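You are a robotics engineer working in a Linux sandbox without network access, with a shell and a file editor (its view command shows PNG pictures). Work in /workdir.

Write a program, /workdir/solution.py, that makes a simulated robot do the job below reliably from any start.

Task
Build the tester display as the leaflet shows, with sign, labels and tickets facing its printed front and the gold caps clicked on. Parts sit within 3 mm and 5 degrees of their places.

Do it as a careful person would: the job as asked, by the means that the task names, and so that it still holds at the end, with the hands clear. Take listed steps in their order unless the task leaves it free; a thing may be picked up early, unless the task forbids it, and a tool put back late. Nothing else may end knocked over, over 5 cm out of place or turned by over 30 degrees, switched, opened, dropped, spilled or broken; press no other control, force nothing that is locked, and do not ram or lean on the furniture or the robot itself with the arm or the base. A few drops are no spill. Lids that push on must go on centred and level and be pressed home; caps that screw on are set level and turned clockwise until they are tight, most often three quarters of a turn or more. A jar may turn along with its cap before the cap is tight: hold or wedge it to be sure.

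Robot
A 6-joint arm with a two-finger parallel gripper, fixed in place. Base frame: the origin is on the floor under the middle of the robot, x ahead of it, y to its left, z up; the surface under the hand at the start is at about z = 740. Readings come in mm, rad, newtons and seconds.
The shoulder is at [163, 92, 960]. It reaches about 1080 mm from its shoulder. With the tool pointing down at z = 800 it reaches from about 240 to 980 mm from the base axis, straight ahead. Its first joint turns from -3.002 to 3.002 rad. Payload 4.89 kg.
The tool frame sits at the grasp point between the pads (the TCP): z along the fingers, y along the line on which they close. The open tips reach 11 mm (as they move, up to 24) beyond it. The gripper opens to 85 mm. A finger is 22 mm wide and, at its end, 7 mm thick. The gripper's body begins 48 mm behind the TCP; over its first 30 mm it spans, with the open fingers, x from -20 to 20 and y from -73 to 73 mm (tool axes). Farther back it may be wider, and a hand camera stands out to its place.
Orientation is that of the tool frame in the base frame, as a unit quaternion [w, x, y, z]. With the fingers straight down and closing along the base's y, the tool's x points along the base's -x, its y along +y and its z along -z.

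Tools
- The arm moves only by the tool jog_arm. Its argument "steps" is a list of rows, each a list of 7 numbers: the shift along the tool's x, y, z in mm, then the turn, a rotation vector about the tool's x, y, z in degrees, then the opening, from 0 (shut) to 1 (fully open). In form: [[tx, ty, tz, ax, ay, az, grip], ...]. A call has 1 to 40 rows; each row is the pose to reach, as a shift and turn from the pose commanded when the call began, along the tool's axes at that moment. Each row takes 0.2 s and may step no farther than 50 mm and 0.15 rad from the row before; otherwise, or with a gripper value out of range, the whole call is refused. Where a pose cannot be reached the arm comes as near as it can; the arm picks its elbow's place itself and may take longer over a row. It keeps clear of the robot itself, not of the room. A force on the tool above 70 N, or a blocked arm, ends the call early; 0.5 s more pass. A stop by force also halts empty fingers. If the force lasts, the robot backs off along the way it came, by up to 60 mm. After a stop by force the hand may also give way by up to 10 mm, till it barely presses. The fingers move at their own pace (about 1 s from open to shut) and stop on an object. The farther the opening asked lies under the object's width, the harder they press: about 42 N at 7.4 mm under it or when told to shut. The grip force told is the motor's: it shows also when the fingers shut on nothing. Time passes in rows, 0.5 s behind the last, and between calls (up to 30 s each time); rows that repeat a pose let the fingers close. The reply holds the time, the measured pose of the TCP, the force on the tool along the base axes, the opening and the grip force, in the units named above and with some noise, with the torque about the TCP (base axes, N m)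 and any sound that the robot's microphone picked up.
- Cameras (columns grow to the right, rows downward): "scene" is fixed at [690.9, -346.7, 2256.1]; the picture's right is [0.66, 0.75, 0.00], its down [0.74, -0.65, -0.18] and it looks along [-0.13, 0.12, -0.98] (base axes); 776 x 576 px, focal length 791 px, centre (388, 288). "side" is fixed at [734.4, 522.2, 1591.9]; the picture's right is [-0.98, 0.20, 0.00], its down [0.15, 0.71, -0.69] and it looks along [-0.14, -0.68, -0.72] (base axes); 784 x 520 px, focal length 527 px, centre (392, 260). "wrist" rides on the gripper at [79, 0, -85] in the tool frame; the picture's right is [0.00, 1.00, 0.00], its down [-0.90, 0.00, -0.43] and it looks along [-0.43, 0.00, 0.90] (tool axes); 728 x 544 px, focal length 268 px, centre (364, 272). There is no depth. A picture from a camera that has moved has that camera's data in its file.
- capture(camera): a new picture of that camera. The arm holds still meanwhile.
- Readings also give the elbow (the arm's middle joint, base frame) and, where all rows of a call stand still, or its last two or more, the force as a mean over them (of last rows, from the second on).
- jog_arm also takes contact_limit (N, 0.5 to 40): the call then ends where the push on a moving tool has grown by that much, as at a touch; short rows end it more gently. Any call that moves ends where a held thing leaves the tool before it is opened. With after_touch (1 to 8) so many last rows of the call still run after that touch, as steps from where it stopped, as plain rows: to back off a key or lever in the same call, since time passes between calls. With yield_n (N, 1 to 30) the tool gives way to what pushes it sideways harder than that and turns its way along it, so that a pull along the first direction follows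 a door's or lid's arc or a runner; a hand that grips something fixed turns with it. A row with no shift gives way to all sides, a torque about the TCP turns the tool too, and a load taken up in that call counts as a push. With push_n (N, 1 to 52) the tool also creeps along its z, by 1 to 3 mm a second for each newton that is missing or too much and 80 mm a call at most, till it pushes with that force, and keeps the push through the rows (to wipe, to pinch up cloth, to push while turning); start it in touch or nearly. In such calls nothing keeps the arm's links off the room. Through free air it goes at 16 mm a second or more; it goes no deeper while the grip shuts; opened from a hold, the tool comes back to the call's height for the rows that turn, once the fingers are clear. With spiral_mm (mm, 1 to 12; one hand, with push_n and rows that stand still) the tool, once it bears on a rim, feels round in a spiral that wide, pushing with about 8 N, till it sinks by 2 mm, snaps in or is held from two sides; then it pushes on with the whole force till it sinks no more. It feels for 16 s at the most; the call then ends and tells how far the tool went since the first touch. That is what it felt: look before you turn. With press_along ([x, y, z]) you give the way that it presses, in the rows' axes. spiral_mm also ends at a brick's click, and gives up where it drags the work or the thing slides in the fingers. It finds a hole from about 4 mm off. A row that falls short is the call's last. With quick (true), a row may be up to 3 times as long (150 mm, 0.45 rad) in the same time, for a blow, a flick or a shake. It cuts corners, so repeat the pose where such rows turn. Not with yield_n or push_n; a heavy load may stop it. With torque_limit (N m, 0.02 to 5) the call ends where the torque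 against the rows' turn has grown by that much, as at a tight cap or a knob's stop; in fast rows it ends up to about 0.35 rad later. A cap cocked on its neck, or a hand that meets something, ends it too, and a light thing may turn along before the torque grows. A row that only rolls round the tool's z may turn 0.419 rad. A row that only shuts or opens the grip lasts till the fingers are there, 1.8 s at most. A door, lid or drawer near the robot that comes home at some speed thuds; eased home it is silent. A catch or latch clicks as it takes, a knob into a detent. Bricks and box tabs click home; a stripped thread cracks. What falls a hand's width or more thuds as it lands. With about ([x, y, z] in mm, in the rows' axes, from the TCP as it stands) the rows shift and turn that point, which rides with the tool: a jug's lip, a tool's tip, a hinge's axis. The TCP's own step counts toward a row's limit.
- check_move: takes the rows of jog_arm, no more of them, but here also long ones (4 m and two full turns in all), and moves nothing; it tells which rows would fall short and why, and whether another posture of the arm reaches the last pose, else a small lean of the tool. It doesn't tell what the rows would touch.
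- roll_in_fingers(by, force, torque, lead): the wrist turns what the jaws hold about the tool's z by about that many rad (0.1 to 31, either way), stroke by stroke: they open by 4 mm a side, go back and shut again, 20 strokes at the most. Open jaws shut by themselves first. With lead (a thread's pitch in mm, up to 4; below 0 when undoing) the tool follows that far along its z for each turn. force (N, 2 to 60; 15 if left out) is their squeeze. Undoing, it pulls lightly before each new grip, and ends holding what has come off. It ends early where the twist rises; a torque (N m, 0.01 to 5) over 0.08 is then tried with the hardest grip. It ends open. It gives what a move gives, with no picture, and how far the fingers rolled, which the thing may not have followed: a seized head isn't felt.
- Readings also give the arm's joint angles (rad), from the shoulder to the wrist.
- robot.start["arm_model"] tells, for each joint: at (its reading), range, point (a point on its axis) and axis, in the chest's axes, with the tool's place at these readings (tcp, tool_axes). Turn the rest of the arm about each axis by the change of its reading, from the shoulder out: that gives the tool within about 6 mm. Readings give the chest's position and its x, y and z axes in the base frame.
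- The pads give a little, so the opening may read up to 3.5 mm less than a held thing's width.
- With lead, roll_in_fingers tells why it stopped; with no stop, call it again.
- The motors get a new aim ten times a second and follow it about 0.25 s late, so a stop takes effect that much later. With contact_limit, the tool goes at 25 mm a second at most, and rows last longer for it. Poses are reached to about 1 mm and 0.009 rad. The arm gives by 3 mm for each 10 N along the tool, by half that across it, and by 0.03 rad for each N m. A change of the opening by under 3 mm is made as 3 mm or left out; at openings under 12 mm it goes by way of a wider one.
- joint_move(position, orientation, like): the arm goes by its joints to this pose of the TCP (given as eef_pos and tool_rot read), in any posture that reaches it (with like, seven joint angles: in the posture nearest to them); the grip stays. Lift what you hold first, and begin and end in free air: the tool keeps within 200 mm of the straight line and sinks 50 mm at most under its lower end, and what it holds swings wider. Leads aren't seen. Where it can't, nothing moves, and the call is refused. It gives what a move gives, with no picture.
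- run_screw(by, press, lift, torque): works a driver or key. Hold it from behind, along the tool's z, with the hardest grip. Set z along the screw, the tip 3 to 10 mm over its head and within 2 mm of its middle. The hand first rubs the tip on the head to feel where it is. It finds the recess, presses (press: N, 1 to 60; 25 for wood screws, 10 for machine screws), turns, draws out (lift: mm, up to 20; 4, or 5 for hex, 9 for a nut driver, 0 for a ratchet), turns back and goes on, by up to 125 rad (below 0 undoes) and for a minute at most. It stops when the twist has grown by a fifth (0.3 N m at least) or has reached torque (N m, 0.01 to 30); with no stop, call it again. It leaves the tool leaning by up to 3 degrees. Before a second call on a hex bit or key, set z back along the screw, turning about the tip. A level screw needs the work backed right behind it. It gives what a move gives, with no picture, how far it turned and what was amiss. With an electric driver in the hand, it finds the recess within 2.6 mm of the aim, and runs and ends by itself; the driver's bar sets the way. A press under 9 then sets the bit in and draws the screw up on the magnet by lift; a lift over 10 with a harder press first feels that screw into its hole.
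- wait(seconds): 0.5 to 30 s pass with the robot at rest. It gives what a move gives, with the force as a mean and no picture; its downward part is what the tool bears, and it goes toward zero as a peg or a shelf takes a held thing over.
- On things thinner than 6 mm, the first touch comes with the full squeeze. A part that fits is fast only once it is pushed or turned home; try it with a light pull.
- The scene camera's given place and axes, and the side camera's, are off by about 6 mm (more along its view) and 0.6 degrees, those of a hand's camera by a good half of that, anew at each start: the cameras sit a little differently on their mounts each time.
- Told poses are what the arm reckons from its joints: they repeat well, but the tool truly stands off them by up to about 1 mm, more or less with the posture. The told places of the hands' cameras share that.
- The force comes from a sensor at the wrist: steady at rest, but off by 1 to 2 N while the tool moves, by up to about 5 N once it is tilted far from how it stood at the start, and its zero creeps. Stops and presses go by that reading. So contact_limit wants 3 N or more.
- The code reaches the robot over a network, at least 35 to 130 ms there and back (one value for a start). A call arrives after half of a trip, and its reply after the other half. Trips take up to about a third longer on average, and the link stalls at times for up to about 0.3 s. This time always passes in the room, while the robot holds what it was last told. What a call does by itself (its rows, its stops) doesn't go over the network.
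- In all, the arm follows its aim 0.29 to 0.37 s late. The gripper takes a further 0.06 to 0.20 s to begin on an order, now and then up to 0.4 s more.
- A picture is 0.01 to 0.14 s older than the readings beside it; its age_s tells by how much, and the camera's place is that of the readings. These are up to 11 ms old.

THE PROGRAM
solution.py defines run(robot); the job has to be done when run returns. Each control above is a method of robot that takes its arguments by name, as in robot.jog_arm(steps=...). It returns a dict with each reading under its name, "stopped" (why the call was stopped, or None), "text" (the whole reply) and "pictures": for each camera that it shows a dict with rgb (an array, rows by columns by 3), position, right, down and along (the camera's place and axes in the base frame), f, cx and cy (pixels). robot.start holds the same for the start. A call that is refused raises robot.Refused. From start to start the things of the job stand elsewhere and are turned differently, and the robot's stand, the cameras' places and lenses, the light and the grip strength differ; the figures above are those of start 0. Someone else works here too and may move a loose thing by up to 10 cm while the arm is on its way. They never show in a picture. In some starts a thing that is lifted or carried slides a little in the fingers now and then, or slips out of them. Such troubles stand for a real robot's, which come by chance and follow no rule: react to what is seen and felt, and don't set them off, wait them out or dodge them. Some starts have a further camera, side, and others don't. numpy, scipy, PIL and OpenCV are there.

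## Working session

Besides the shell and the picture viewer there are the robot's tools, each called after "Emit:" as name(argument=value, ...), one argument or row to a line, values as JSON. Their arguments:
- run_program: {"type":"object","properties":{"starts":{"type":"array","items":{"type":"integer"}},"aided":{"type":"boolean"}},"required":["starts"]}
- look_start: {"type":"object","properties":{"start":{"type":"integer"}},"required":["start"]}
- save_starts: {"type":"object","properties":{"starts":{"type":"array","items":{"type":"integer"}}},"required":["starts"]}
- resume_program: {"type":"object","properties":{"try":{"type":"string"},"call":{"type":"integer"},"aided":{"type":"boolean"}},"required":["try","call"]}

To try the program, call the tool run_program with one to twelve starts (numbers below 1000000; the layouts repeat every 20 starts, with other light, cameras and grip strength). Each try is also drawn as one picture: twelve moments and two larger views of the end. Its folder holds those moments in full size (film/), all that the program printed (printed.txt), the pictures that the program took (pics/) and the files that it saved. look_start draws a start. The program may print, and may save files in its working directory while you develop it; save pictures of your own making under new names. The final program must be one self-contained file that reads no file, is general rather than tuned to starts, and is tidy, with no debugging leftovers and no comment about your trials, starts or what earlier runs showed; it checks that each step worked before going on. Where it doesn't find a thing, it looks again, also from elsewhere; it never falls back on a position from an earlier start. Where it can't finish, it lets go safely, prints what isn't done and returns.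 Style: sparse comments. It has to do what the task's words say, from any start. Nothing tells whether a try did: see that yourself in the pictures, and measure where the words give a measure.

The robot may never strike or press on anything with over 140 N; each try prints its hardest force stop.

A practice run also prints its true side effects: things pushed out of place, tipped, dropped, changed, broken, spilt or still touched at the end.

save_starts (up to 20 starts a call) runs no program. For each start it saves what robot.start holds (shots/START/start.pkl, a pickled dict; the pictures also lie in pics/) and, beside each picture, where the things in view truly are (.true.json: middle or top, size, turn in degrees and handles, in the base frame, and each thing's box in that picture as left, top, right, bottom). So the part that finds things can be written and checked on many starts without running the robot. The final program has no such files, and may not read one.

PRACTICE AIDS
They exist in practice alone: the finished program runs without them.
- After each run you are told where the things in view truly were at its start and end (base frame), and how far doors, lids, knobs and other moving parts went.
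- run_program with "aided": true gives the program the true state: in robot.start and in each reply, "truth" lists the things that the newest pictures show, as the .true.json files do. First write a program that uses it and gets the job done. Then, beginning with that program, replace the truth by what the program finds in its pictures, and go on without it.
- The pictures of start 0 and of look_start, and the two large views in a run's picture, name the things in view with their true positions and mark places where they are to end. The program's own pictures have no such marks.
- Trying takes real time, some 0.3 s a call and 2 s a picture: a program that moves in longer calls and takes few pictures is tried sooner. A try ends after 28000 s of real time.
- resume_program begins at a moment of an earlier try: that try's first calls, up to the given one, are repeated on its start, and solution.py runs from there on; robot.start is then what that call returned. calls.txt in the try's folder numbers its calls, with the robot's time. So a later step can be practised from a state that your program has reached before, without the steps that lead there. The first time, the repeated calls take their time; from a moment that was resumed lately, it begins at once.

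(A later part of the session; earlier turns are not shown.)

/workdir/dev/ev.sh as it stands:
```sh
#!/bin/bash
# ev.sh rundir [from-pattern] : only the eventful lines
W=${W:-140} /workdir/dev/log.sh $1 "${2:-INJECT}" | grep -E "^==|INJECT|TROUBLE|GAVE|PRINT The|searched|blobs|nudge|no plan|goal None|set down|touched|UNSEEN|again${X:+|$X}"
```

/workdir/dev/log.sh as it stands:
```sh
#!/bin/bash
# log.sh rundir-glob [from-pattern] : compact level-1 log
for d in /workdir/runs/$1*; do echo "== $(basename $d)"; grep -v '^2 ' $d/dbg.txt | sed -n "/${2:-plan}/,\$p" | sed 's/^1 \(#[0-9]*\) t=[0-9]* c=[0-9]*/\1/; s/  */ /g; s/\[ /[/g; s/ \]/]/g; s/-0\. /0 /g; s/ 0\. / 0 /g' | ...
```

```bash
cd /workdir; sed -n 1,420p dev/p6.py
```

```text
# ---------------------------------------------------------------- building

STEEPEST = 62.0
PAD_SPOTS = ((11, 11), (7, 7), (4.5, 8), (3, 3), (1.7, 11), (1.35, 1.35))  # from a pad's end and lower side
SIGN_STAND = shift(y=-13.5)
UNSEEN, UNCLICKED = "isn't to be seen in its place", "hasn't clicked"


@dataclass
class Grasp:
    tool: np.ndarray            # the tool in the part's frame
    width: float
    opening: float
    cost: float = 0.0
    entry: np.ndarray = None    # the tool as its fingers begin to shut

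    def __post_init__(self):
        self.entry = self.tool if self.entry is None else self.entry


@dataclass
class Goal:
    pose: np.ndarray
    depth: float = 0.0
    cost: float = 0.0
    spin: float = None  # for a part's own place: how it is turned there


def spiral(count):
    """Offsets that cover a disc evenly, from its middle outward, and differently for each count."""
    k = np.arange(count)
    return 0.46 * np.sqrt(k)[:, None] * np.c_[np.sin(2.4 * k + count), np.cos(2.4 * k + count)]


def close_to(a, b, distance, angle):
    change = untwist(inv(a) @ b)
    return norm(change[:3]) < distance and norm(change[3:]) < angle


def rise_over(part, pose, tool):
    """The way out that takes the finger tips over the part."""
    tips = apply(tool, tip_reach(0) * UP)
    return float(np.clip(apply(pose, part.kind.shape.skin)[:, 2].max() - tips[2] + 12, 20, 80))


def grasps(part, cramped=False):
    """The ways to hold a part. A fallen or cramped one is taken aslant, with the pads' corners if need be."""
    kind, margin = part.kind, part.kind.margins[0]
    for lean, (index, (x, height, inset)), (yaw, width) in itertools.product(
            kind.leans, enumerate(kind.grips), kind.widths.items()):
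        tool = shift(x, 0, height) @ pointing_down(yaw, lean) @ shift(z=inset - tip_reach(width))
        yield Grasp(tool, width, width + margin, (lean < 0) / 2 + index / 2)
    for index, (centre, widths) in enumerate(kind.pinches if cramped or tilt(part.pose) > 6 else ()):
        for (yaw, width), lean in itertools.product(widths.items(), np.arange(-180, 180, 7.5)):
            pinch = centre @ pointing_down(yaw, lean)
            side, across, along = (part.pose @ pinch)[2, :3]
            if -along >= np.cos(np.radians(STEEPEST)) and abs(across) < (0.3 if kind.round else 0.6):
                for inset, aside in PAD_SPOTS:
                    tool = pinch @ shift(np.sign(side) * (11 - aside), 0, inset - tip_reach(width))
                    if gap(apply(tool, hand_points(round(width + 4))), kind.shape.bulk, 1) >= 1:
                        cost = index + (11 - inset) / 4 + (11 - aside) / 10
                        yield Grasp(tool, width, width + min(margin, 14), cost)
    if kind is SIGN and part.fallen:
        yield from scoops(np.sign(part.pose[2, 1]))


def scoops(back_up):
    """Grasps of the lying sign in which one finger reaches under its top edge."""
    for yaw, x, roll, opening in itertools.product((90, -90), (0, 25, -25, 50, -50), (20, 35, 45, 55), (31, 21)):
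        sine, cosine = np.sin(np.radians(roll)), np.cos(np.radians(roll))
        inset = min(25, (opening / 2 - 3 - 1.5 * cosine) / sine)
        depth = inset * cosine - 1.5 * sine
        top, hand = shift(x, 0, SIGN.shape.height), pointing_down(yaw) @ shift(z=-tip_reach(3))
        yield Grasp(top @ shift(z=-depth) @ hand, 3, opening, 4 + abs(x) / 20 + 60 / depth,
                    top @ shift(z=-inset) @ turn(x=-back_up * roll) @ hand)


class Planner(Surveyor):
    """Chooses how to take a part and where to take it."""

    def target(self, part):
        """Where a part belongs, going by the parts that take it."""
        if not part.hosts:
            return self.base @ part.place
        seats = np.tile(part.place[:3, 3] + part.depth * UP, (len(part.hosts), 1))
        if len(seats) == 2:
            seats[:, 0] = [host.place[0, 3] for host in part.hosts]
        moved = np.array([apply(inv(self.base) @ host.pose @ inv(host.place), seat)
                          for host, seat in zip(part.hosts, seats)])
        across = moved[-1] - moved[0]
        return (self.base @ shift(*(moved - seats).mean(0)) @ part.place
                @ turn(z=np.degrees(np.arctan2(across[1], across[0]))))

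    def awkwardness(self, tool, width, opening, rise, solids):
        """How tight it is for the hand to come to this pose and to leave it; inf if it can't."""
        stations = [shift(*h * way_out(tool)) @ tool for h in np.linspace(0, rise, 2 + int(rise / 22))]
        if not all(map(self.arm.reaches, (stations[0], stations[-1]))):
            return np.inf
        if gap(apply(tool, hand_points(round(width))), self.grounds(), 0) < -0.8:
            return np.inf
        room = 9.0
        for station in stations:
            room = self.clearance(station, opening, solids, room)
            if room < 1.2:
                return np.inf
        return 30 / room - 30 / 9 + 150 * max(0, self.arm.posture(stations[-1]).stretch - 0.95)

    def ease(self, pose, choice, solids):
        """The cost of the handiest of some grasps on a part in a pose."""
        lowest = np.inf
        options = [(grasp.cost + slant(pose @ grasp.entry) / 16, grasp) for grasp in choice
                   if slant(pose @ grasp.entry) < STEEPEST]
        for cost, grasp in sorted(options, key=lambda option: option[0]):
            if cost < lowest:
                cost += self.awkwardness(pose @ grasp.entry, grasp.width, grasp.opening, 25, solids)
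                lowest = min(lowest, cost)
        return lowest

    def plan(self, part, goals, choice=None):
        """The handiest grasp that is clear both at the part and at one of the goals, with that goal."""
        if not goals:
            return None
        held = part is self.held
        choice = choice or ([Grasp(inv(self.hold), self.grasp.width, 0)] if held else list(grasps(part)))
        solids, known = self.obstacles(part, BASE) + [BASE.solids[0].at(raised(self.base, -2))], {}
        first = part.pose @ np.array([grasp.entry for grasp in choice])
        last = np.array([goal.pose for goal in goals])[:, None] @ np.array([grasp.tool for grasp in choice])
        costs = np.degrees(np.arccos(np.clip(-last[..., :3, 1] @ self.base[:3, 0], -1, 1))) / 90
        costs += [grasp.cost for grasp in choice]
        for miss in () if held else part.misses:
            tips, camera = norm((first - miss)[:, :3] @ [[0, 79], [0, 0], [0, -85], [1, 1]], axis=1).T
            costs += 8 * (tips < 10) + np.clip(12 - camera / 10, 0, 8)
        costs += [[goal.cost + norm(untwist(inv(part.pose) @ goal.pose)[3:]) / 200] for goal in goals]
        for ends in [last] if held else [first, last]:
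            angles = slant(ends)
            costs += np.where(angles > STEEPEST, np.inf, angles / 16 + (angles / 40) ** 2)
            costs += 6 * ends[..., 2, 1] ** 2

        def tightness(pose, tool, width, opening, least):
            key = (np.rint(tool * 20).astype(int).tobytes(), width, opening)
            if key not in known:
                known[key] = self.awkwardness(tool, width, opening, max(least, rise_over(part, pose, tool)), solids)
            return known[key]

        best, lowest = None, np.inf
        for i, j in zip(*np.unravel_index(np.argsort(costs, None), costs.shape)):
            goal, grasp, cost = goals[i], choice[j], costs[i, j]
            if cost >= lowest:
                break
            if not held:
                cost += tightness(part.pose, first[j], grasp.width, grasp.opening, 0)
            if cost < lowest:
                shortfalls = (0, 2.5) if goal.depth and part.fallen else (0,)
                cost += min(4 * short + tightness(goal.pose, raised(last[i, j], short), grasp.width,
                                                  grasp.width + part.kind.margins[1], goal.depth + 18)
                            for short in shortfalls)
            if cost < lowest:
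                best, lowest = (grasp, goal), cost
        if best: dbg("plan", part.name, "width", best[0].width, "slants", slant(part.pose @ best[0].entry), slant(best[1].pose @ best[0].tool), "yaw", yaw_and_swing(inv(self.base) @ best[1].pose @ best[0].tool)[0], "goal", best[1].spin, untwist(inv(self.mat) @ best[1].pose).round(), lowest)  #dbg
        else: dbg("no plan", part.name, len(goals))  #dbg
        return best

    def free_spots(self, part):
        """Places on the mat with room to set a part down, the roomiest first."""
        x, y = grid_of(np.array(MAT_SIZE) / 2 - 45, 20)
        points = apply(self.mat, np.c_[x.ravel(), y.ravel(), np.full(x.size, 10)])
        room = np.min([solid.distance(points) for solid in self.obstacles(part)], axis=0)
        worth = np.minimum(room, 75) - 0.03 * norm(points - part.pose[:3, 3], axis=1) - 0.05 * y.ravel()
        worth[room < norm(part.kind.shape.skin[:, :2], axis=1).max() * (0.3 if part.kind is SHELF else 1) + 6] = -np.inf
        found = []
        while len(found) < 5 and worth.max() > -np.inf:
            found.append(points[worth.argmax()])
            worth[norm(points - found[-1], axis=1) < 50] = -np.inf
        return [standing(point - 10 * UP, heading(self.base)) for point in found]

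    def ledges(self, sign):
        """Where the fallen sign can lie on the base with room for a finger under its top edge."""
        back_up, solids, goals = np.sign(sign.pose[2, 1]), self.obstacles(sign), []
        lying = shift(z=1.5) @ turn(x=90) @ turn(z=90 - 90 * back_up) @ shift(z=20 - SIGN.shape.height)
        sides = (0, BASE.size[1]), (90, BASE.size[0]), (-90, BASE.size[0])
        for (yaw, across), along in itertools.product(sides, range(-60, 61, 20)):
            pose = self.base @ turn(z=yaw) @ shift(along, -across / 2) @ lying
            goals.append(Goal(pose, 0, self.ease(pose, scoops(back_up), solids) + abs(along) / 30))
        return goals

    def beds(self, part, spots):
        """Where a fallen part can lie on the mat, the cheaper the more room there is to stand it up."""
        shape, up, solids = part.kind.shape, part.pose[2, :3], self.obstacles(part)
        upper = np.degrees(np.arctan2(up[0], -up[1])) * part.kind.round
        sides = [turn(x=-90) @ turn(z=spin - upper) @ shift(*-shape.middle) for spin in (0, 90, 180, 270)]
        heights = [-apply(side, shape.skin)[:, 2].min() for side in sides]
        sides = [raised(side, height) for side, height in zip(sides, heights) if side[2, :3] @ up > 0.98
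                 or height < 1.2 * min(heights) and side[2, :3] @ up > -0.3 + 0.6 * (abs(up[2]) < 0.5)]
        goals = []
        for spot, yaw in itertools.product(spots, range(-180, 180, 30)):
            bed = spot @ turn(z=yaw)
            tools = [bed @ shift(0, shape.height / 3, 12) @ pointing_down(*hand) @ shift(z=-tip_reach(40))
                     for hand in ((0, -35), (180, 45))]
            cost = 40 + sum(min(12, self.awkwardness(tool, 40, 60, 30, solids)) for tool in tools)
            goals += [Goal(bed @ side, 0, cost) for side in sides]
        return goals

    def resting_places(self, part):
        """Where a part can wait: in its rack, upright on the mat or, if it has fallen, lying more handily."""
        kind, spots = part.kind, self.free_spots(part)
        goals = self.beds(part, spots) if part.fallen else []
        if kind is SIGN and part.fallen:
            goals += self.ledges(part)
        if part.home is not None:
            goals += [Goal(part.home @ turn(z=spin), kind.rack[2] - RACK_FLOOR, spin / 90) for spin in (0, 180)]
        for (rank, spot), yaw in itertools.product(enumerate(spots), range(-180, 180, 30)):
            cost = 4 + rank + abs(yaw) / (100 if part.fallen else 15)
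            goals.append(Goal(spot @ turn(z=yaw), 0, cost + 20 * (kind in (SIGN, TICKET))))
        racks, others = self.racks(), self.things(part, BASE)
        base = [BASE.solids[0].at(self.base)]
        return [goal for goal in goals if gap(skin := apply(goal.pose, kind.shape.skin), others, 1) >= 1
                and (goal.depth or gap(skin, others + racks, 4) >= 4 and gap(skin + 5 * UP, base, 4) >= 4)]

    def homeward(self, part, choice):
        """A grasp and a goal that take a part to its own place, or None."""
        if part.kind is SIGN and tilt(part.pose) > 8:
            return self.plan(part, [Goal(self.base @ SIGN_STAND, spin=0)], choice)
        if part.fallen and part.kind.round:
            return None
        return self.plan(part, [Goal(self.target(part) @ turn(z=spin), part.depth, spin=spin)
                                for spin in part.kind.spins], choice)

    def leads_on(self, part, pose):
        """Whether a part that rested in a pose could be taken to its place or, if it lay, be stood up."""
        present, part.pose = part.pose, pose
        choice = list(grasps(part))
        upright = [goal for goal in self.resting_places(part) if tilt(goal.pose) < 20] if part.fallen else []
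        found = self.homeward(part, choice) or self.plan(part, upright, choice)
        part.pose = present
        return found is not None

    def halfway(self, part, choice):
        """A grasp and a goal that leave a part where it is handier to take, or None."""
        goals = [goal for goal in self.resting_places(part) if not close_to(goal.pose, part.pose, 15, 15)]
        tried = []
        while len(tried) < 6 and (found := self.plan(part, goals, choice)):
            if self.leads_on(part, found[1].pose):
                return found
            tried.append(found)
            goals = [goal for goal in goals if not close_to(goal.pose, found[1].pose, 60, 50)]
        return tried[0] if tried else None

    def next_move(self, part):
        for cramped in (False, True)[int(tilt(part.pose) > 6):]:
            choice = list(grasps(part, cramped))
            found = self.homeward(part, choice) or self.halfway(part, choice)
            if found:
                return found
        return None

    def fingertips_at(self, part, point, stroke=np.zeros(3)):
        """The handiest pose in which the shut finger tips come down to a point and can make a stroke."""
        solids, options = self.obstacles(part, BASE) + [BASE.solids[0].at(raised(self.base, -2))], []
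        for lean, yaw in itertools.product(range(0, 51, 10), range(-180, 180, 30)):
            tool = frame((self.base @ pointing_down(yaw, lean))[:3, :3])
            tool = shift(*point - apply(tool, (10 * (lean > 0), 0, tip_reach(0)))) @ tool
            cost = max(self.awkwardness(shift(*share * stroke) @ tool, 0, 0, 25, solids) for share in (0, 0.5, 1))
            if gap(apply(raised(tool, 4), hand_points(0)), part.solids(), 1) >= 1:
                options.append((cost + lean / 8 + abs(yaw) / 200, tool))
        cost, tool = min(options, key=lambda option: option[0], default=(np.inf, None))
        if cost == np.inf:
            raise NoWay(f"the hand can't get at the {part.name}")
        return tool

    def nudges(self, part):
        """Strokes that bring a part into the open, the best first: from where, by how much, whether on its top."""
        shape, solids, options = part.kind.shape, self.obstacles(part), []
        middle, skin = apply(part.pose, shape.middle), apply(part.pose, shape.skin)
        fence = solids + [block(2000, 200, -99, 99, 0, -MAT_SIZE[1] / 2 - 100).at(self.mat)]
        choice = [grasp for grasp in grasps(part) if slant(part.pose @ grasp.entry) < 25][::1 + 2 * part.kind.round]

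        def outside(way, distance):
            points = middle + np.arange(0, shape.radius + 20, 0.5)[:, None] * way
            return points[np.argmax(shape.distance(apply(inv(part.pose), points)) > distance)]

        for angle, length in itertools.product(range(0, 360, 20), (20, 50)):
            way = turn(z=angle)[:3, 0]
            rooms = [gap(skin + share * length * way + 2.5 * UP, fence, 25) for share in (0, 0.3, 0.65, 1)]
            if min(rooms) > min(rooms[0], 2) - 0.7:
                cost = min(20, self.ease(shift(*length * way) @ part.pose, choice, solids)) - rooms[-1] / 5
                cost += self.rng.uniform(0, 3)
                options.append((cost, np.r_[outside(-way, 17)[:2], skin[:, 2].min() + 1], (length + 6) * way, False))
                rolls = part.kind.round and part.fallen and abs(way @ part.pose[:3, 2]) < 0.5
                if rolls or skin[:, 2].min() > self.mat[2, 3] + 3:
                    options.append((cost + 2, outside(UP, 0), length * way, True))
        return [option[1:] for option in sorted(options, key=lambda option: option[0])]


class Builder(Planner):
    """Takes the parts one by one, seats them, checks them, and puts right what has gone wrong."""

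    def __init__(self, robot):
        super().__init__(robot)
        self.grasp, self.firmness = None, 0.0
        self.upset = False

    def approach(self, part, choose):
        """Brings the hand over a part and makes sure of where that is. Returns choose's grasp and goal."""
        arm = self.arm
        for _ in range(4):
            found = choose(part)
            if found is None:
                return None
            grasp, before = found[0], part.pose
            if abs(arm.opening - grasp.opening) > 3:
                arm.grip(grasp.opening)
            tool = before @ grasp.entry
            over = shift(*rise_over(part, before, tool) * way_out(tool)) @ tool
            views = []
            if part.kind in (SIGN, TICKET) and not part.fallen:
                self.travel(self.within_reach(shift(*15 * UP - 60 * self.base[:3, 1]) @ over))
                views.append(self.look())
            try:
                self.travel(over)
            except NoWay:
                part.misses += (tool,)
                raise
            views.append(self.look())
            pose, share = self.refit(part, before, views, 5)
            dbg("hover", untwist(inv(before) @ pose), share)  #dbg
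            if share < (0.45 if part.doubted else part.kind.plain):
                part.doubted = True
                part.lose()
                raise Trouble(f"the {part.name} isn't where it was")
            part.pose = self.facing(part, pose, views)
            change = untwist(inv(before) @ part.pose)
            if part.kind in (POT, TESTER): dbg("facing", change[5])  #dbg
            if norm(change[:3]) < 4 and norm(change[3:]) < 7:
                self.mind_neighbours(part, views)
                return found
        raise Trouble(f"the {part.name} doesn't stand still")

    def mind_neighbours(self, part, views):
        for other in self.standing_about(part):
            if not other.done and other.kind is not CUP and norm((other.pose - part.pose)[:2, 3]) < 170:
                share = colour_share(other, other.pose, views, self.things(other) + self.racks())
                dbg("neighbour", other.name, share, level=1 + (share > 0.4))  #dbg
                if share < 0.1 and not other.doubted:
                    other.doubted = True
                    raise Trouble(f"the {other.name} isn't where it was")

    def close_on(self, part, grasp):
        arm, tool = self.arm, part.pose @ grasp.entry
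        out, rise = way_out(tool), rise_over(part, part.pose, tool)
        over, short = shift(*rise * out) @ tool, 0.0
        part.misses += (tool,)
        arm.settle(shift(*(rise - 8) * out) @ tool)
        flat = gap(apply(tool, hand_points(round(grasp.width))), self.grounds(), 1) < 1
        if arm.advance(-(rise - 8 + 5 * flat) * out, 6, 2 if flat else 5):
            growth = (tip_reach(grasp.opening) - tip_reach(grasp.width)) * tool[2, 2]
            growth -= (grasp.opening - grasp.width) / 2 * abs(tool[2, 1])
            short = (arm.pose - tool)[:3, 3] @ out + (max(growth, 0) if flat else 0.5)
            dbg("touched", short, flat, growth, arm.reply["force"])  #dbg
            if short > 3:
                arm.glide(over)
                raise Trouble(f"the fingers met something at the {part.name}")
        arm.settle(shift(*short * out) @ tool)
        error = untwist(inv(arm.pose) @ tool) * (1, 0, 1, 0, 1, 0)
        arm.grip(grasp.width - part.kind.squeeze)
        dbg("gripped", arm.width, arm.reply["force"], untwist(inv(tool) @ arm.pose))  #dbg
        widest = grasp.width + 1.5 if grasp.entry is grasp.tool else grasp.opening - 3
        if not max(1.2, grasp.width - 4.5) < arm.width < widest:
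            arm.grip(grasp.opening)
            arm.glide(over)
            raise Trouble(f"the fingers missed the {part.name}")
        self.held, self.hold, self.grasp = part, twist(error) @ inv(grasp.tool), grasp
        self.firmness, part.misses = arm.grip_force, ()
        if part.at_home(part.pose) and part.kind is not SIGN:
            part.home = standing(part.pose[:3, 3], heading(part.pose))

    def lift(self):
        arm, low = self.arm, self.arm.aim
        way = 36 * way_out(low) if self.grasp.entry is self.grasp.tool else 80 * UP
        try:
            arm.glide(shift(*way) @ low, 10)
        except Trouble:
            if arm.holds():
                arm.advance((low - arm.aim)[:3, 3], 3)
                self.let_go(self.held.pose)
            raise

    def let_go(self, pose):
        arm, part = self.arm, self.held
        part.pose, self.held = pose, None
        arm.grip(max(arm.width, self.grasp.width) + part.kind.margins[1])
        out = way_out(arm.aim)
        rise = rise_over(part, pose, arm.pose) + max(0.0, (arm.pose - arm.aim)[:3, 3] @ out)
        arm.glide(shift(*rise * out) @ arm.aim, 10)

    def feel_hold(self, view):
        """Updates how the part sits in the fingers. Tells by how much it has slid."""
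        part, before = self.held, view.tool @ self.hold
        shape, tips = part.kind.shape, tip_reach(self.arm.width)
        up, across = way_out(view.tool), view.tool[:3, 1]
        axes = frame(np.c_[np.cross(across, up), across, up], apply(view.tool, (tips - 10) * UP))
        pads = apply(view.tool, spots((-10, 0, 10), [0], tips - np.arange(1, 37, 5)))
        swing = 0.4 if slant(view.tool) < 25 or part.kind is SIGN else 2.0

        def tried(penalty, drop, span, loose):
            pose, share = fit(shape, shift(*-drop * up) @ before, [view], span, loose, axes)
            share *= shape.distance(apply(inv(pose), pads)).min() < 0
            return share * min(1.0, 0.8 + colour_share(part, pose, [view]) / 2) - penalty, share, pose

        found = [tried(0, 0, np.zeros(6), (0.6, 0.4, 0.6, 0.4, swing, 0.4))]
        found += [tried(0.05 + abs(drop) / 400, drop, (0, 0, 4, 0, 0, 0), (0.6, 0.4, 4, 0.4, swing, 0.4))
                  for drop in (-4, 4, 12, 20, 28)]
        if swing > 1:
            found.append(tried(0.03, 0, (3, 0, 3, 0, 0, 0), (3, 0.4, 3, 0.4, 0.4, 0.4)))
        found.append(tried(0.3 / (1 + swing / 2), 0, (6, 0, 12, 0, 6 + 6 * swing, 0), (9, 0.4, 9, 0.4, 15, 0.4)))
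        _, share, pose = max(found, key=lambda f: f[0])
        dbg("in hand", untwist(inv(axes) @ pose @ inv(before) @ axes), [f[0] for f in found], self.arm.width)  #dbg
        off_the_pads = part.kind.squeeze > 5 and self.arm.grip_force < 0.78 * self.firmness
        if share < 0.35 or off_the_pads or not -4.5 < self.arm.width - self.grasp.width < 2.5:
            raise Trouble(f"the {part.name} isn't in the fingers as it should be")
        self.hold, part.pose = inv(view.tool) @ pose, pose
```

```bash
cd /workdir; sed -n 420,800p dev/p6.py
```

```text
        self.hold, part.pose = inv(view.tool) @ pose, pose
        change = untwist(inv(before) @ pose)
        return max(norm(change[:3]), norm(change[3:5]))

    def regrip_sign(self):
        """Stands the held sign on the base, where it levels itself, and takes hold of it anew."""
        arm, sign, stand, old = self.arm, self.held, self.base @ SIGN_STAND, self.grasp
        self.travel(raised(stand @ old.tool, 55))
        arm.advance(-70 * UP, 7, 3)
        dbg("sign stands", self.height_over(stand), arm.reply["force"], arm.reply["moment"])  #dbg
        sign.pose = stand
        choice = [grasp for grasp in grasps(sign) if grasp.tool[:3, 1] @ old.tool[:3, 1] > 0]
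        found = self.plan(sign, [Goal(self.target(sign), sign.depth)], choice)
        self.grasp = found[0] if found else choice[0]
        arm.grip(13)
        arm.settle(stand @ self.grasp.tool)
        arm.grip(0)
        view = self.look()
        pose, _ = fit(SIGN.shape, stand, [view], (7, 0, 0, 0, 0, 0), (7, 0.6, 0.4, 0.6, 0.2, 0.4), stand @ shift(z=65))
        dbg("regripped", untwist(inv(stand) @ pose), _, arm.width)  #dbg
        self.hold = inv(view.tool) @ pose
        self.lift()

    def seen_in_place(self, part, views, span=0.0):
        kind, pose = part.kind, standing(self.target(part)[:3, 3], heading(part.pose))
        spans = np.r_[span, span * (kind is not TICKET), span, kind.play, 0]
        loose = spans + (0.3, 0.3, 0.5, 0.5, 0.5, 0 if kind.round else 1)
        hiding = self.held.solids() if self.held else []
        rim = -np.inf if kind in (SIGN, CAP, SHELF) else pose[2, 3] + part.depth + 0.5
        return fit(kind.shape, pose, views, spans, loose, raised(pose, 4 * (kind is TICKET)),
                   blockers=self.things(part) + hiding, floor=max(rim, part.veil(pose)))

    def line_up(self, part, spin, doubt):
        """Holds the part over its place and looks at both. Returns the place."""
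        aside = shift(y=-60, z=12) if part.kind is SIGN else shift()
        for _ in range(3):
            self.travel(raised(self.target(part) @ aside @ turn(z=spin) @ inv(self.hold), part.depth + 18))
            view = self.look()
            slid = self.feel_hold(view)
            if part.kind.round:
                angle = untwist(inv(part.pose) @ self.facing(part, part.pose, [view]))[5]
                if part.kind in (POT, TESTER): dbg("in hand facing", angle)  #dbg
                self.hold = self.hold @ turn(z=angle * (abs(angle) < 20))
            self.follow_base([view])
            for host in part.hosts:
                pose, share = self.seen_in_place(host, [view], 1.0 * (host.kind is SHELF))
                dbg("host", host.name, untwist(inv(self.base @ host.place) @ pose), share, level=1 + (not doubt))  #dbg
                host.pose = pose if share > 0.5 and (doubt or host.kind is SHELF) else self.base @ host.place
            target = self.target(part) @ turn(z=spin)
            if slid < 3:
                return target
            if part.kind is SIGN:
                self.regrip_sign()
            elif not self.plan(part, [Goal(target, part.depth)]):
                break
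        raise Trouble(f"the {part.name} has slid in the fingers")

    def height_over(self, target):
        return (self.arm.pose @ self.hold)[2, 3] - target[2, 3]

    def seat(self, target, depth, tries):
        """Lowers the held part into a hole, trying beside it where it meets the rim."""
        arm, kind, rim = self.arm, self.held.kind, depth
        above = raised(target @ inv(self.hold), rim + 3)
        arm.glide(raised(above, max(0.0, (arm.aim - above)[2, 3])))
        blocked, doubt = arm.advance((above - arm.aim)[:3, 3], 4), 2.5
        for dx, dy in () if blocked else spiral(tries) * kind.search:
            arm.settle(raised(target @ shift(dx, dy) @ inv(self.hold), rim + 3))
            for length in (depth + 10, 25):
                if arm.advance(-length * UP, 4, 1.5 if kind.squeeze < 5 else 3):
                    break
            sunk = rim - self.height_over(target)
            dbg("descent", (dx, dy), depth - sunk, arm.reply["force"], arm.reply.get("heard"))  #dbg
            if doubt < sunk < depth - 1.2 and kind is not CAP:
                arm.advance(-(depth - sunk + 6) * UP, 10, 2)
                sunk = rim - self.height_over(target)
                dbg("push", depth - sunk, arm.reply["force"])  #dbg
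            if sunk > max(3.5, depth - 6):
                return True
            arm.glide(raised(arm.aim, max(0.0, sunk) + 3), 10)
            if -2.5 < sunk < doubt:
                rim, doubt = rim - sunk, 1.4
        arm.glide(raised(arm.aim, 15), 10)
        return False

    def seat_sign(self, sign, target):
        """Dips one tab into its groove, leans that post aside a little, and swings the other tab in."""
        arm = self.arm

        def tipped(x, z, angle):
            return target @ shift(x, 0, sign.depth + z) @ turn(y=-angle) @ inv(self.hold)

        arm.glide(raised(arm.aim, 24))
        arm.glide(tipped(0, 42, 0))
        arm.settle(tipped(2.3, 40, 6))
        arm.jog([arm.aim] * 3)
        free = np.array(arm.reply["moment"])
        for pose in (tipped(2.3, 1.7, 6), tipped(-2.5, 1.7, 6), tipped(-1.9, -9, 0), tipped(0, -14, 0)):
            stopped = arm.jog(between(arm.aim, pose, 4, 1), contact_limit=4)
            torque = (arm.reply["moment"] - free) @ target[:3, 1]
            dbg("sign entry", bool(stopped), self.height_over(target), arm.reply["force"], torque)  #dbg
            if stopped or abs(torque) > 0.16:
                break
        else:
            arm.advance((raised(self.base @ sign.place @ inv(self.hold), -9) - arm.aim)[:3, 3], 7)
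            dbg("sign down", self.height_over(target), arm.reply["force"])  #dbg
            if self.height_over(target) < 8:
                return True
        arm.glide(raised(arm.aim, sign.depth + 45 - self.height_over(target)), 10)
        return False

    def wedge(self):
        """Turns a seated ticket till its ends touch opposite walls of its slot, which keeps it from tipping."""
        arm = self.arm
        axis = shift(*(arm.aim @ self.hold)[:3, 3])
        arm.jog([axis @ turn(z=angle) @ inv(axis) @ arm.aim for angle in np.arange(0.25, 3.6, 0.25)], torque_limit=0.15)
        dbg("wedge", untwist(inv(self.base) @ arm.pose @ self.hold))  #dbg

    def install(self, part, spin):
        """Puts the held part in its place."""
        self.arm.snapped = False
        for attempt, tries in enumerate((7, 16, 30)):
            if part.kind is SIGN and (attempt or tilt(part.pose) > 8):
                self.regrip_sign()
            target = self.line_up(part, spin, attempt > 0)
            dbg_state(self, "inspected " + part.name)  #dbg
            if self.seat_sign(part, target) if part.kind is SIGN else self.seat(target, part.depth, tries):
                break
        else:
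            raise Trouble(f"the {part.name} doesn't go in")
        if part.kind is CAP and not self.arm.snapped:
            self.arm.advance(-14 * UP, 24, 2)
            dbg("click", self.arm.reply.get("heard"), self.arm.reply["force"])  #dbg
        if part.kind is TICKET:
            self.wedge()
        part.done = True
        self.let_go(target @ turn(z=-spin))
        part.clicked = part.kind is CAP and self.arm.snapped

    def set_down(self, goal):
        """Puts the held part in its rack or on the mat. Tells whether it did."""
        arm = self.arm
        self.travel(raised(goal.pose @ inv(self.hold), goal.depth + 20))
        with contextlib.suppress(Trouble):
            self.feel_hold(self.look())
        if goal.depth:
            if not self.seat(goal.pose, goal.depth, 16):
                return False
        else:
            arm.glide(raised(goal.pose @ inv(self.hold), 20))
            arm.advance(-34 * UP, 3, 3)
        dbg("set down", self.height_over(goal.pose))  #dbg
        self.let_go(goal.pose)
        return True

    def put_away(self, rack=True):
        """Sets down what the fingers hold, wherever that can be done."""
        goals = [goal for goal in self.resting_places(self.held) if rack or not goal.depth]
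        while found := self.plan(self.held, goals):
            if self.set_down(found[1]):
                return
            goals = [goal for goal in goals if not goal.depth]
        for spot in self.free_spots(self.held)[:1]:
            with contextlib.suppress(NoWay):
                self.travel(self.within_reach(raised(spot, 60 + self.held.kind.shape.height) @ pointing_down()))
        self.arm.advance(-320 * UP, 3, 8)
        self.let_go(self.arm.pose @ self.hold)

    def nudge(self, part):
        """Pushes or rolls a part that the fingers can't get round into the open, with their shut tips."""
        arm = self.arm
        arm.grip(0)
        for point, stroke, on_top in self.nudges(part):
            with contextlib.suppress(NoWay):
                tool = self.fingertips_at(part, point, stroke)
                self.travel(raised(tool, 22))
                break
        else:
            raise Trouble(f"the hand can't get at the {part.name}")
        dbg("nudge", apply(inv(self.mat), point), stroke @ self.mat[:3, :3], on_top, slant(tool))  #dbg
        touched = arm.advance(-25 * UP, 3, 3)
        if on_top:
            arm.press(4, stroke)
        else:
            arm.settle(raised(arm.pose, 0.6 * touched))
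            arm.advance(stroke, 7)
            arm.glide(shift(*25 * UP - 3 * unit(stroke)) @ arm.aim, 10)
        part.pose = shift(*stroke) @ part.pose

    def move(self, part):
        """Takes a part to its place, or a step nearer to that."""
        found = None if part.fallen and len(part.misses) > 1 else self.approach(part, self.next_move)
        if found is None:
            part.misses = ()
            self.nudge(part)
        else:
            grasp, goal = found
            self.close_on(part, grasp)
            self.lift()
            if goal.spin is not None:
                return self.install(part, goal.spin)
            if not self.set_down(goal):
                self.put_away(rack=False)
        pose, share = self.look_closely(part, apply(part.pose, part.kind.shape.middle))
        if share > 0.6:
            part.pose = pose
        else:
            part.lose()

    def press_cap(self, cap):
        """Presses a cap home from above with the shut finger tips."""
        arm = self.arm
        on_top = self.fingertips_at(cap, apply(cap.pose, CAP.shape.height * UP))
        self.travel(raised(on_top, 22))
        arm.grip(0)
        arm.snapped = False
        for force in (32, 50):
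            if not cap.clicked:
                arm.settle(raised(on_top, 6))
                arm.advance(-12 * UP, 4, 3)
                arm.press(force)
                cap.clicked = arm.snapped
                dbg("top press", force, cap.clicked, untwist(inv(on_top) @ arm.pose))  #dbg

    def straighten(self, sign):
        """Takes hold of the seated sign and brings it, and the posts with it, back to the middle."""
        place = self.base @ sign.place
        found = self.approach(sign, lambda part: self.plan(part, [Goal(place)]))
        if found:
            self.close_on(sign, found[0])
            try:
                self.arm.settle(raised(place, (sign.pose - place)[2, 3]) @ inv(self.hold))
            finally:
                self.let_go(place)
            for part in self.parts:
                if part.done and part.kind in (POST, CAP):
                    part.pose = self.base @ part.place

    def fault(self, part, views, enough=0.45):
        """What the views show to be wrong with a seated part, or None."""
        pose, share = self.seen_in_place(part, views, 1.5)
        if share < enough:
            dbg("UNSEEN", part.name, share)  #dbg
            return UNSEEN
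        part.pose = self.facing(part, pose, views)
        off = inv(self.base @ part.place) @ part.pose
        dbg("SEEN", part.name, untwist(off), share, len(views))  #dbg
        if part.kind is CAP and not part.clicked:
            return UNCLICKED
        if norm(apply(off, part.kind.shape.middle) - part.kind.shape.middle) > 2.4 or tilt(off) > 3.5:
            return "isn't quite in its place"
        if part.kind.spins is not ANY_WAY and min(abs(wrap(heading(off) - s)) for s in part.kind.spins) > 3:
            return "doesn't face the front"
        return None

    def examine(self, part):
        """A seated part's fault, going by a glance or, if that leaves a doubt, by views from three sides."""
        if part.kind is not SIGN:
            fault = self.fault(part, [self.look()], part.kind.plain + 0.05)
            if fault in (None, UNCLICKED):
                return fault
        middle = apply(part.pose, part.kind.shape.middle)
        views = self.look_from([(middle, 130 + part.kind.shape.radius, yaw, 35) for yaw in (-45, 0, 45)])
        self.follow_base(views)
        return self.fault(part, views)

    def mend(self, part, fault):
        sign = self.part_of(SIGN)
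        pinned = any(other.done and (part in other.hosts or other.kind is CAP and part is sign)
                     for other in self.parts)
        if fault is UNCLICKED:
            self.press_cap(part)
        elif part.kind in (POST, SIGN, CAP) and sign.done and fault is not UNSEEN:
            self.straighten(sign)
        elif not pinned and not part.clicked:
            part.done = False
            if fault is UNSEEN:
                part.lose()

    def free_hand(self):
        arm = self.arm
        part = self.held
        if part and arm.holds():
            self.put_away()
            return part.lose()
        if part:
            self.held = None
            part.lose(arm.pose @ self.hold)
        clear = raised(arm.aim, 45)
        if arm.reaches(clear):
            arm.advance(45 * way_out(arm.aim), 10, 15)

    def see_to(self, part):
        """Works at a part until it sits in its place and looks right, as far as that can be done."""
        mended, troubles = 0, collections.Counter()
        for _ in range(24):
            try:
                if self.upset or part.pose is None:
                    self.free_hand()
                    self.arm.grip(FULL_OPENING)
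                    self.survey_again()
                    self.upset = False
                self.arm.jog([self.arm.aim])  #dbg
                dbg_state(self, "before " + part.name)  #dbg
                if part.pose is None:
                    raise Trouble(f"the {part.name} isn't to be found")
                if not part.done:
                    self.move(part)
                    continue
                part.flaw = self.examine(part)
                if part.flaw is None or mended == 2:
                    return
                print(f"The {part.name} {part.flaw}.")
                mended += 1
                self.mend(part, part.flaw)
            except Trouble as trouble:
                dbg("TROUBLE", trouble)  #dbg
                print(f"At the {part.name}: {str(trouble)[:70]}.")
                self.upset = True
                troubles[str(trouble)] += 1
                if troubles[str(trouble)] == 6:
                    break
        raise Trouble(f"the {part.name} can't be put in its place")

    def front_views(self):
        stations = [(-110, 20, 60, 230, -30, 35), (0, 71, 170, 260, 0, 35), (0, -20, 40, 230, 0, 40),
                    (110, 20, 60, 230, 30, 35), (0, 0, 60, 330, 0, 15)]
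        views = self.look_from([(apply(self.base, s[:3]), *s[3:]) for s in stations])
        self.follow_base(views)
        return views

    def build(self):
        if "resume" in _S: _load(self, _S["resume"])  #dbg
        for attempts_left in (2, 1, 0):
            if self.surveyed: break  #dbg
            try:
                self.survey()
                break
            except Trouble:
                if not attempts_left:
                    raise
        for part in self.parts:
            if part.done: continue  #dbg
            self.see_to(part)
        self.arm.grip(FULL_OPENING)
        for _ in range(2):
            views = self.front_views()
            doubtful = [part for part in self.parts if self.fault(part, views)]
            for part in doubtful:
                self.see_to(part)
            if not doubtful:
                break

    def finish(self):
        """Lets go safely, takes the hand clear, and tells what isn't done."""
        if self.base is not None:
            with contextlib.suppress(Trouble):
                self.free_hand()
            with contextlib.suppress(Trouble):
                self.arm.grip(FULL_OPENING)
                clear = self.vantage(self.base[:3, 3], 420, 0, 20)
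                if clear is not None:
                    self.travel(clear)
        wanting = [f"the {part.name} {part.flaw if part.done else 'is not in its place'}"
                   for part in self.parts if part.flaw or not part.done]
        print("Not done: " + "; ".join(wanting) + "." if wanting else "The display is built.")


def run(robot):
    builder = Builder(robot)
    _S["builder"] = builder  #dbg
    try:
        builder.build()
    except Trouble as trouble:
        print(f"Stopped: {trouble}.")
    finally:
        builder.finish()
```

```bash
cd /workdir; for s in 141 143 149 144; do echo "== $s"; dev/ev.sh 032_start$s "#" | cut -c1-170 | grep -v "^#[0-9]* no plan" | head -48; done
```

```text
== 141
== 032_start141
#65 INJECTED right post [-341.23 3.75 243.3 -127.15 -127.05 0.03]
#65 TROUBLE a move stopped (injected drop)
#82 blobs [[0.96 [-159. 58. 30.]]]
#92 searched right post [-159.32 57.94 109.56] 0.00 0.88
#96 TROUBLE the sign isn't where it was
#149 plan sign width 3 slants 0.00 0.00 yaw 90.00 goal None [-5. 136. 158. 0 0 -0.] 1.00
#168 plan sign width 3 slants 0.00 0.00 yaw 90.00 goal None [-6. 136. 158. 0 0 -0.] 1.00
#217 PRINT The left cap hasn't clicked.
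#329 INJECTED pink tester [330.84 117.13 112.9 -157.55 76.91 13.55]
#329 TROUBLE a move stopped (injected drop)
#346 again steel cup 0.65
#346 blobs []
#370 blobs []
#381 TROUBLE the pink tester isn't to be found
#397 again steel cup 0.68
#397 blobs []
#421 blobs []
#432 TROUBLE the pink tester isn't to be found
#448 blobs []
#472 blobs []
#483 TROUBLE the pink tester isn't to be found
#499 blobs []
#523 blobs []
#534 TROUBLE the pink tester isn't to be found
#550 again steel cup 0.68
#550 blobs []
#574 blobs []
#585 TROUBLE the pink tester isn't to be found
#601 blobs []
#625 blobs []
#636 TROUBLE the pink tester isn't to be found
#636 GAVE UP the pink tester can't be put in its place
#669 INJECTED teal tester [215.93 105.49 112.3 -175.76 27.05 15.45]
#669 TROUBLE a move stopped (injected drop)
#686 blobs [[0.83 [2. -29. 41.]] [0.49 [0 35. 46.]] [0.01 [10. 5. 58.]]]
#696 searched teal tester [1.27 -3.29 41.36] 89.72 0.77
#697 plan teal tester width 30 slants 37.23 52.50 yaw 50.00 goal None [0. -100. 0 0. 0 -90.] 15.99
#715 set down 1.12
#728 searched teal tester [0.41 -99.31 43.58] 0.00 0.75
#825 plan blue pot width 42 slants 2.42 15.00 yaw -10.00 goal None [100. -100. 0 0 0 -0.] 6.72
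#839 INJECTED blue pot [260. 188. 62.8 -119.88 -133.94 3.17]
#839 TROUBLE a move stopped (injected drop)
#856 blobs [[1.37 [127. -56. 19.]] [0.00 [-460. 10. 38.]]]
#864 searched blue pot [126.77 -57.3 18.07] 0.00 0.90
#970 INJECTED blue ticket [373.83 -125.78 76.1 -127.16 127.25 -0.07]
#970 TROUBLE a move stopped (injected drop)
#987 blobs [[1.07 [149. -50. 9.]]]
== 143
== 032_start143
#124 INJECTED left cap [-235.71 -20. 61.69 15.12 -179.34 0.57]
#124 TROUBLE a move stopped (injected drop)
#141 again steel cup 0.67
#141 blobs [[1.09 [-185. 44. 11.]]]
#151 searched left cap [-185.61 44.77 12.22] 0.00 0.81
#179 TROUBLE the right cap isn't where it was
#195 again steel cup 0.66
#195 blobs [[1.02 [-232. -27. 11.]] [0.03 [-202. 110. 26.]] [0.01 [-225. 120. 23.]] [0.01 [-255. 120. 23.]]]
#205 searched right cap [-231.9 -26.57 11.9] 0.00 0.78
#326 TROUBLE a move stopped (stopped in row 10: the held thing left the tool; the commanded pose is now the measured one)
#343 again steel cup 0.70
#343 blobs [[0.89 [223. 37. 17.]]]
#351 searched teal tester [220.11 36.61 14.98] 90.01 0.77
#352 plan teal tester width 30 slants 30.01 60.00 yaw 60.00 goal None [100. -100. 0 0 0 -30.] 14.04
#357 touched 0.64 True 1.15 [-0.40 0.10 -0.60]
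#365 set down 1.26
#376 searched teal tester [99.96 -99.83 44.21] 0.00 0.76
#406 INJECTED orange tester [395.95 116.86 112.19 -162.07 68.14 14.32]
#406 TROUBLE a move stopped (injected drop)
#423 again steel cup 0.67
#423 blobs [[0.01 [-395. 1. 30.]] [0.01 [-339. 0 29.]]]
#469 blobs []
#480 TROUBLE the orange tester isn't to be found
#496 blobs [[0.01 [-397. 2. 29.]] [0.01 [-340. 2. 28.]]]
#540 blobs [[0.00 [-398. -2. 30.]] [0.00 [-340. 5. 28.]]]
#573 TROUBLE the orange tester isn't to be found
#589 blobs [[0.01 [-397. 3. 30.]] [0.01 [-338. 0 30.]]]
#635 blobs []
#646 TROUBLE the orange tester isn't to be found
#662 blobs [[0.00 [-340. 2. 28.]] [0.00 [-398. 3. 30.]]]
#708 blobs [[0.00 [-400. 5. 28.]]]
#730 TROUBLE the orange tester isn't to be found
#746 blobs [[0.01 [-396. 0 30.]] [0.01 [-338. -2. 30.]]]
#790 blobs [[0.00 [-397. -3. 31.]]]
#812 TROUBLE the orange tester isn't to be found
#828 blobs [[0.01 [-397. 3. 30.]] [0.00 [-340. 2. 28.]]]
#874 blobs []
#885 TROUBLE the orange tester isn't to be found
#885 GAVE UP the orange tester can't be put in its place
#912 INJECTED purple tester [264.15 116.64 111.69 -127.09 117.55 11.14]
#912 TROUBLE a move stopped (injected drop)
#929 blobs [[0.72 [245. 100. 18.]]]
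#937 searched purple tester [252.08 97.43 15.1] 89.92 0.77
#938 plan purple tester width 30 slants 31.39 60.00 yaw 80.00 goal None [100. -100. 0 0 0 -0.] 17.84
#950 set down 1.12
#961 searched purple tester [100.66 -101.23 44.05] 0.00 0.78
#1064 INJECTED steel cup [355.71 -45.05 82.19 -121.96 122. 10.71]
== 149
== 032_start149
#64 TROUBLE a move stopped (stopped in row 5: the held thing left the tool; the commanded pose is now the measured one)
#81 again left cap 0.08
#81 blobs [[0.78 [-255. -2. 18.]] [0.23 [-370. 10. 49.]] [0.00 [450. 255. 23.]]]
#91 searched right post [-293.54 -0.26 28.27] 100.68 0.64
#102 searched right post [-293.33 -0.2 27.81] 100.77 0.81
#102 blobs [[1.20 [-243. -57. 11.]]]
#113 searched left cap [-243.27 -56.24 11.67] 0.00 0.84
#177 plan sign width 3 slants 25.00 25.00 yaw -90.00 goal None [-6. 137. 158. 0 0. 0.] 3.54
#245 PRINT The right cap hasn't clicked.
#285 INJECTED right support [-340.78 -93.1 114.91 -118.83 119.75 15.62]
#285 TROUBLE a move stopped (injected drop)
#302 blobs [[1.32 [25. -6. 39.]] [0.00 [450. 255. 23.]]]
#312 searched right support [28.35 -2.56 29.91] 90.22 0.92
#474 INJECTED pink tester [330.31 100.57 111.91 33.33 166.66 -2.84]
#474 TROUBLE a move stopped (injected drop)
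#491 blobs [[0.89 [19. 7. 43.]]]
#501 searched pink tester [21.29 5.57 41.01] 89.93 0.81
#502 plan pink tester width 30 slants 39.27 52.50 yaw 70.00 goal None [-20. -100. 0 0 0 -0.] 17.34
#514 set down 0.56
#527 searched pink tester [-20.22 -99.61 43.6] 0.00 0.86
#566 TROUBLE a move stopped (stopped in row 6: the held thing left the tool; the commanded pose is now the measured one)
#583 blobs [[0.18 [197. 107. 7.]] [0.06 [275. 166. 14.]] [0.02 [205. 139. 32.]] [0.01 [195. 140. 8.]]]
#593 searched teal tester [199.74 118.42 43.64] 0.00 0.83
#648 INJECTED purple tester [266.03 115.88 111.51 -142.48 94.02 18.73]
#648 TROUBLE a move stopped (injected drop)
#665 blobs [[0.97 [176. 42. 18.]]]
#675 searched purple tester [174.73 42.47 15.34] 90.26 0.77
#675 blobs [[1.47 [195. -11. 16.]]]
#686 searched blue pot [194.43 -12.38 17.6] 0.00 0.93
#687 plan purple tester width 30 slants 38.87 52.50 yaw 80.00 goal None [100. -100. 0 0 0 0.] 18.18
#704 set down 0.70
#717 searched purple tester [100.5 -99.1 43.56] 0.00 0.84
#730 TROUBLE a move stopped (stopped in row 6: the held thing left the tool; the commanded pose is now the measured one)
#747 blobs []
#771 blobs []
#782 TROUBLE the purple tester isn't to be found
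#798 blobs []
#822 blobs []
#833 TROUBLE the purple tester isn't to be found
#849 blobs []
#873 blobs []
#884 TROUBLE the purple tester isn't to be found
#900 blobs []
#924 blobs []
#935 TROUBLE the purple tester isn't to be found
#951 blobs []
#975 blobs []
== 144
== 032_start144
#66 plan right post width 18 slants 24.68 24.67 yaw -90.00 goal None [102. 136. 8. 0 0 180.] 6.43
#109 plan sign width 3 slants 40.00 40.00 yaw 90.00 goal None [-5. 137. 159. 0 0 -0.] 6.88
#149 TROUBLE a move stopped (stopped in row 18: the held thing left the tool; the commanded pose is now the measured one)
#166 again steel cup 0.65
#166 blobs [[1.07 [-172. 113. 16.]] [0.40 [-310. 109. 27.]] [0.07 [-242. 100. 33.]] [0.01 [-392. 120. 23.]]]
#176 searched left cap [-165.31 115.14 12.95] 0.00 0.82
#212 INJECTED right cap [-221.53 -41.34 65.76 -174.91 30.82 15.7]
#212 TROUBLE a move stopped (injected drop)
#229 again steel cup 0.68
#229 blobs [[1.25 [41. 104. 37.]] [0.44 [-293. 108. 28.]] [0.01 [-385. 10. 28.]] [0.01 [-365. 0 38.]]]
#237 searched right cap [459.9 121.65 4.86] 6.32 -0.03
#248 searched right cap [41.07 105.19 37.04] 0.00 0.92
#362 INJECTED pink tester [330. 116.31 110.96 -119.77 124.36 10.62]
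#362 TROUBLE a move stopped (injected drop)
#379 again steel cup 0.64
#379 blobs [[0.57 [-201. -132. 16.]]]
#389 searched pink tester [-200.04 -135.2 14.98] 89.89 0.73
#390 plan pink tester width 30 slants 52.39 37.50 yaw -0.00 goal None [-220. -100. 0 0 0 -0.] 12.68
#398 touched 0.06 True 0.81 [0.90 -0.90 -0.50]
#405 TROUBLE a move stopped (stopped in row 19: the held thing left the tool; the commanded pose is now the measured one)
#422 again steel cup 0.65
#422 blobs [[1.28 [-214. -133. 16.]]]
#432 searched pink tester [-213.67 -137.89 15.1] 90.09 0.76
#433 plan pink tester width 30 slants 52.59 37.50 yaw -0.00 goal None [-220. -100. 0 0 0 -0.] 12.69
#441 touched 0.18 True 0.81 [0.60 -1.20 0.60]
#448 set down -6.25
#460 searched pink tester [-219.38 -105.39 43.37] 0.00 0.81
#535 INJECTED purple tester [266.08 116.65 110.86 -146.32 94.16 12.97]
#535 TROUBLE a move stopped (injected drop)
#552 again steel cup 0.67
#552 blobs [[1.15 [77. 132. 92.]]]
#560 searched purple tester [72.45 140.24 69.66] 155.65 0.50
#569 searched purple tester [77.06 139.28 69.28] 158.46 0.52
#583 blobs [[1.11 [77. 140. 78.]]]
#591 searched purple tester [71.55 140.32 69.92] 154.79 0.50
#600 searched purple tester [76.71 136.86 73.05] 22.92 0.54
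#601 TROUBLE the purple tester isn't to be found
#617 again steel cup 0.64
#617 blobs [[1.15 [77. 133. 91.]]]
#625 searched purple tester [71.44 140.45 70.15] 154.61 0.52
#634 searched purple tester [75.92 139.59 68.75] 158.00 0.52
#648 blobs [[1.06 [75. 149. 72.]]]
#656 searched purple tester [72.45 140.31 69.53] 155.43 0.50
#665 searched purple tester [77.07 139.25 68.64] 158.46 0.50
#666 TROUBLE the purple tester isn't to be found
#682 again steel cup 0.67
#682 blobs [[1.15 [77. 132. 92.]]]
```

```bash
cd /workdir; for s in 140 141 142 143 144 145 146 147 148 149 150; do echo "== $s"; dev/ev.sh 032_start$s "#" | cut -c1-150 | awk '/INJECTED .* ticket|searched .* ticket/{f=1} f' | grep -v "blobs\|again\|injected drop" | grep -i "ticket\|set down\|touched\|held thing" | head -22; done
```

```text
== 140
== 141
#970 INJECTED blue ticket [373.83 -125.78 76.1 -127.16 127.25 -0.07]
#995 searched blue ticket [150.46 -47.8 1.56] 89.86 0.97
#996 no plan blue ticket 1
#996 plan blue ticket width 40 slants 0.00 0.00 yaw -60.00 goal None [208. -27. 1. -81. 47. -47.] 45.32
#999 TROUBLE the brown ticket isn't where it was
#1016 no plan blue ticket 1
#1016 plan blue ticket width 40 slants 0.00 0.00 yaw -60.00 goal None [208. -27. 1. -81. 47. -47.] 44.37
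#1024 touched 0.04 True 1.89 [-0.20 -0.50 1.30]
#1031 set down -0.22
#1041 searched blue ticket [219.23 -20.92 1.84] 91.77 0.98
#1048 touched 0.46 True 0.94 [1.60 1.80 -0.80]
== 142
== 143
#1171 INJECTED green ticket [298.96 -125.91 76.79 126.97 -127.43 -0.07]
#1196 searched green ticket [151.41 -68.36 1.82] 89.77 0.95
#1197 no plan green ticket 1
#1197 plan green ticket width 40 slants 37.50 52.50 yaw -0.06 goal None [299. -125. 4. 0 0 -0.] 29.28
#1202 touched 0.62 True 1.50 [0.60 1.70 -1.20]
#1214 set down 0.21
#1224 searched green ticket [298.96 -125.78 17.55] 178.80 0.24
#1248 searched green ticket [298.92 -125.85 17.66] 178.74 0.36
#1269 TROUBLE the green ticket doesn't stand still
#1307 TROUBLE the green ticket doesn't stand still
#1345 TROUBLE the green ticket doesn't stand still
#1501 plan green ticket width 40 slants 0.48 0.21 yaw -0.32 goal None [299. -126. 3. 0 0 -0.] 2.73
#1540 set down -1.08
== 144
== 145
#671 searched blue ticket [284.83 -85.44 1.74] 91.00 0.94
#680 touched 0.51 True 0.94 [-0.80 2.60 0.60]
#704 PRINT The blue ticket isn't quite in its place.
#750 INJECTED brown ticket [224.53 -125.81 76.15 126.89 -127.4 0.26]
#775 searched brown ticket [100.06 -39.66 1.72] 89.49 0.93
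#776 no plan brown ticket 1
#776 plan brown ticket width 40 slants 7.50 7.50 yaw -60.00 goal None [208. -27. 1. -81. 47. -47.] 47.43
#788 set down 0.44
#822 searched brown ticket [100.09 -39.9 1.73] 89.63 0.90
#823 no plan brown ticket 1
#823 plan brown ticket width 40 slants 7.50 7.50 yaw -60.00 goal None [208. -27. 1. -81. 47. -47.] 47.43
#839 set down -0.69
#849 searched brown ticket [218.92 -19.12 1.27] 88.92 0.87
#856 touched 0.41 True 0.94 [-1.00 0.40 1.90]
== 146
== 147
#628 INJECTED blue ticket [373.92 -125.68 76.31 -127.21 127.08 0.26]
#653 searched blue ticket [151.74 -48.19 1.58] 89.94 1.07
#654 no plan blue ticket 1
#654 plan blue ticket width 40 slants 0.00 0.00 yaw -60.00 goal None [208. -27. 1. -81. 47. -47.] 45.30
#657 TROUBLE the brown ticket isn't where it was
#674 no plan blue ticket 1
#674 plan blue ticket width 40 slants 0.00 0.00 yaw -60.00 goal None [208. -27. 1. -81. 47. -47.] 44.35
#682 touched -0.34 True 1.89 [-0.20 -0.40 -0.40]
#692 set down -0.87
#702 searched blue ticket [219.5 -20.74 1.64] 90.58 1.07
#709 touched 0.08 True 0.94 [-0.90 1.20 -2.60]
#734 PRINT The blue ticket isn't quite in its place.
== 148
== 149
#1254 INJECTED green ticket [299.46 -125.02 76.61 -126.64 127.77 -0.07]
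#1281 searched green ticket [-96.89 -21.84 27.26] 89.14 1.01
#1282 no plan green ticket 1
#1282 plan green ticket width 40 slants 0.00 0.00 yaw 90.00 goal None [-26. -100. 2. -69. -69. 69.] 48.54
#1287 touched 0.13 True 1.89 [1.60 -0.70 1.30]
#1297 set down -0.40
#1310 searched green ticket [-39.48 -99.49 1.24] 88.96 1.02
#1319 touched 0.18 True 0.94 [-0.70 -0.40 -0.20]
== 150
```

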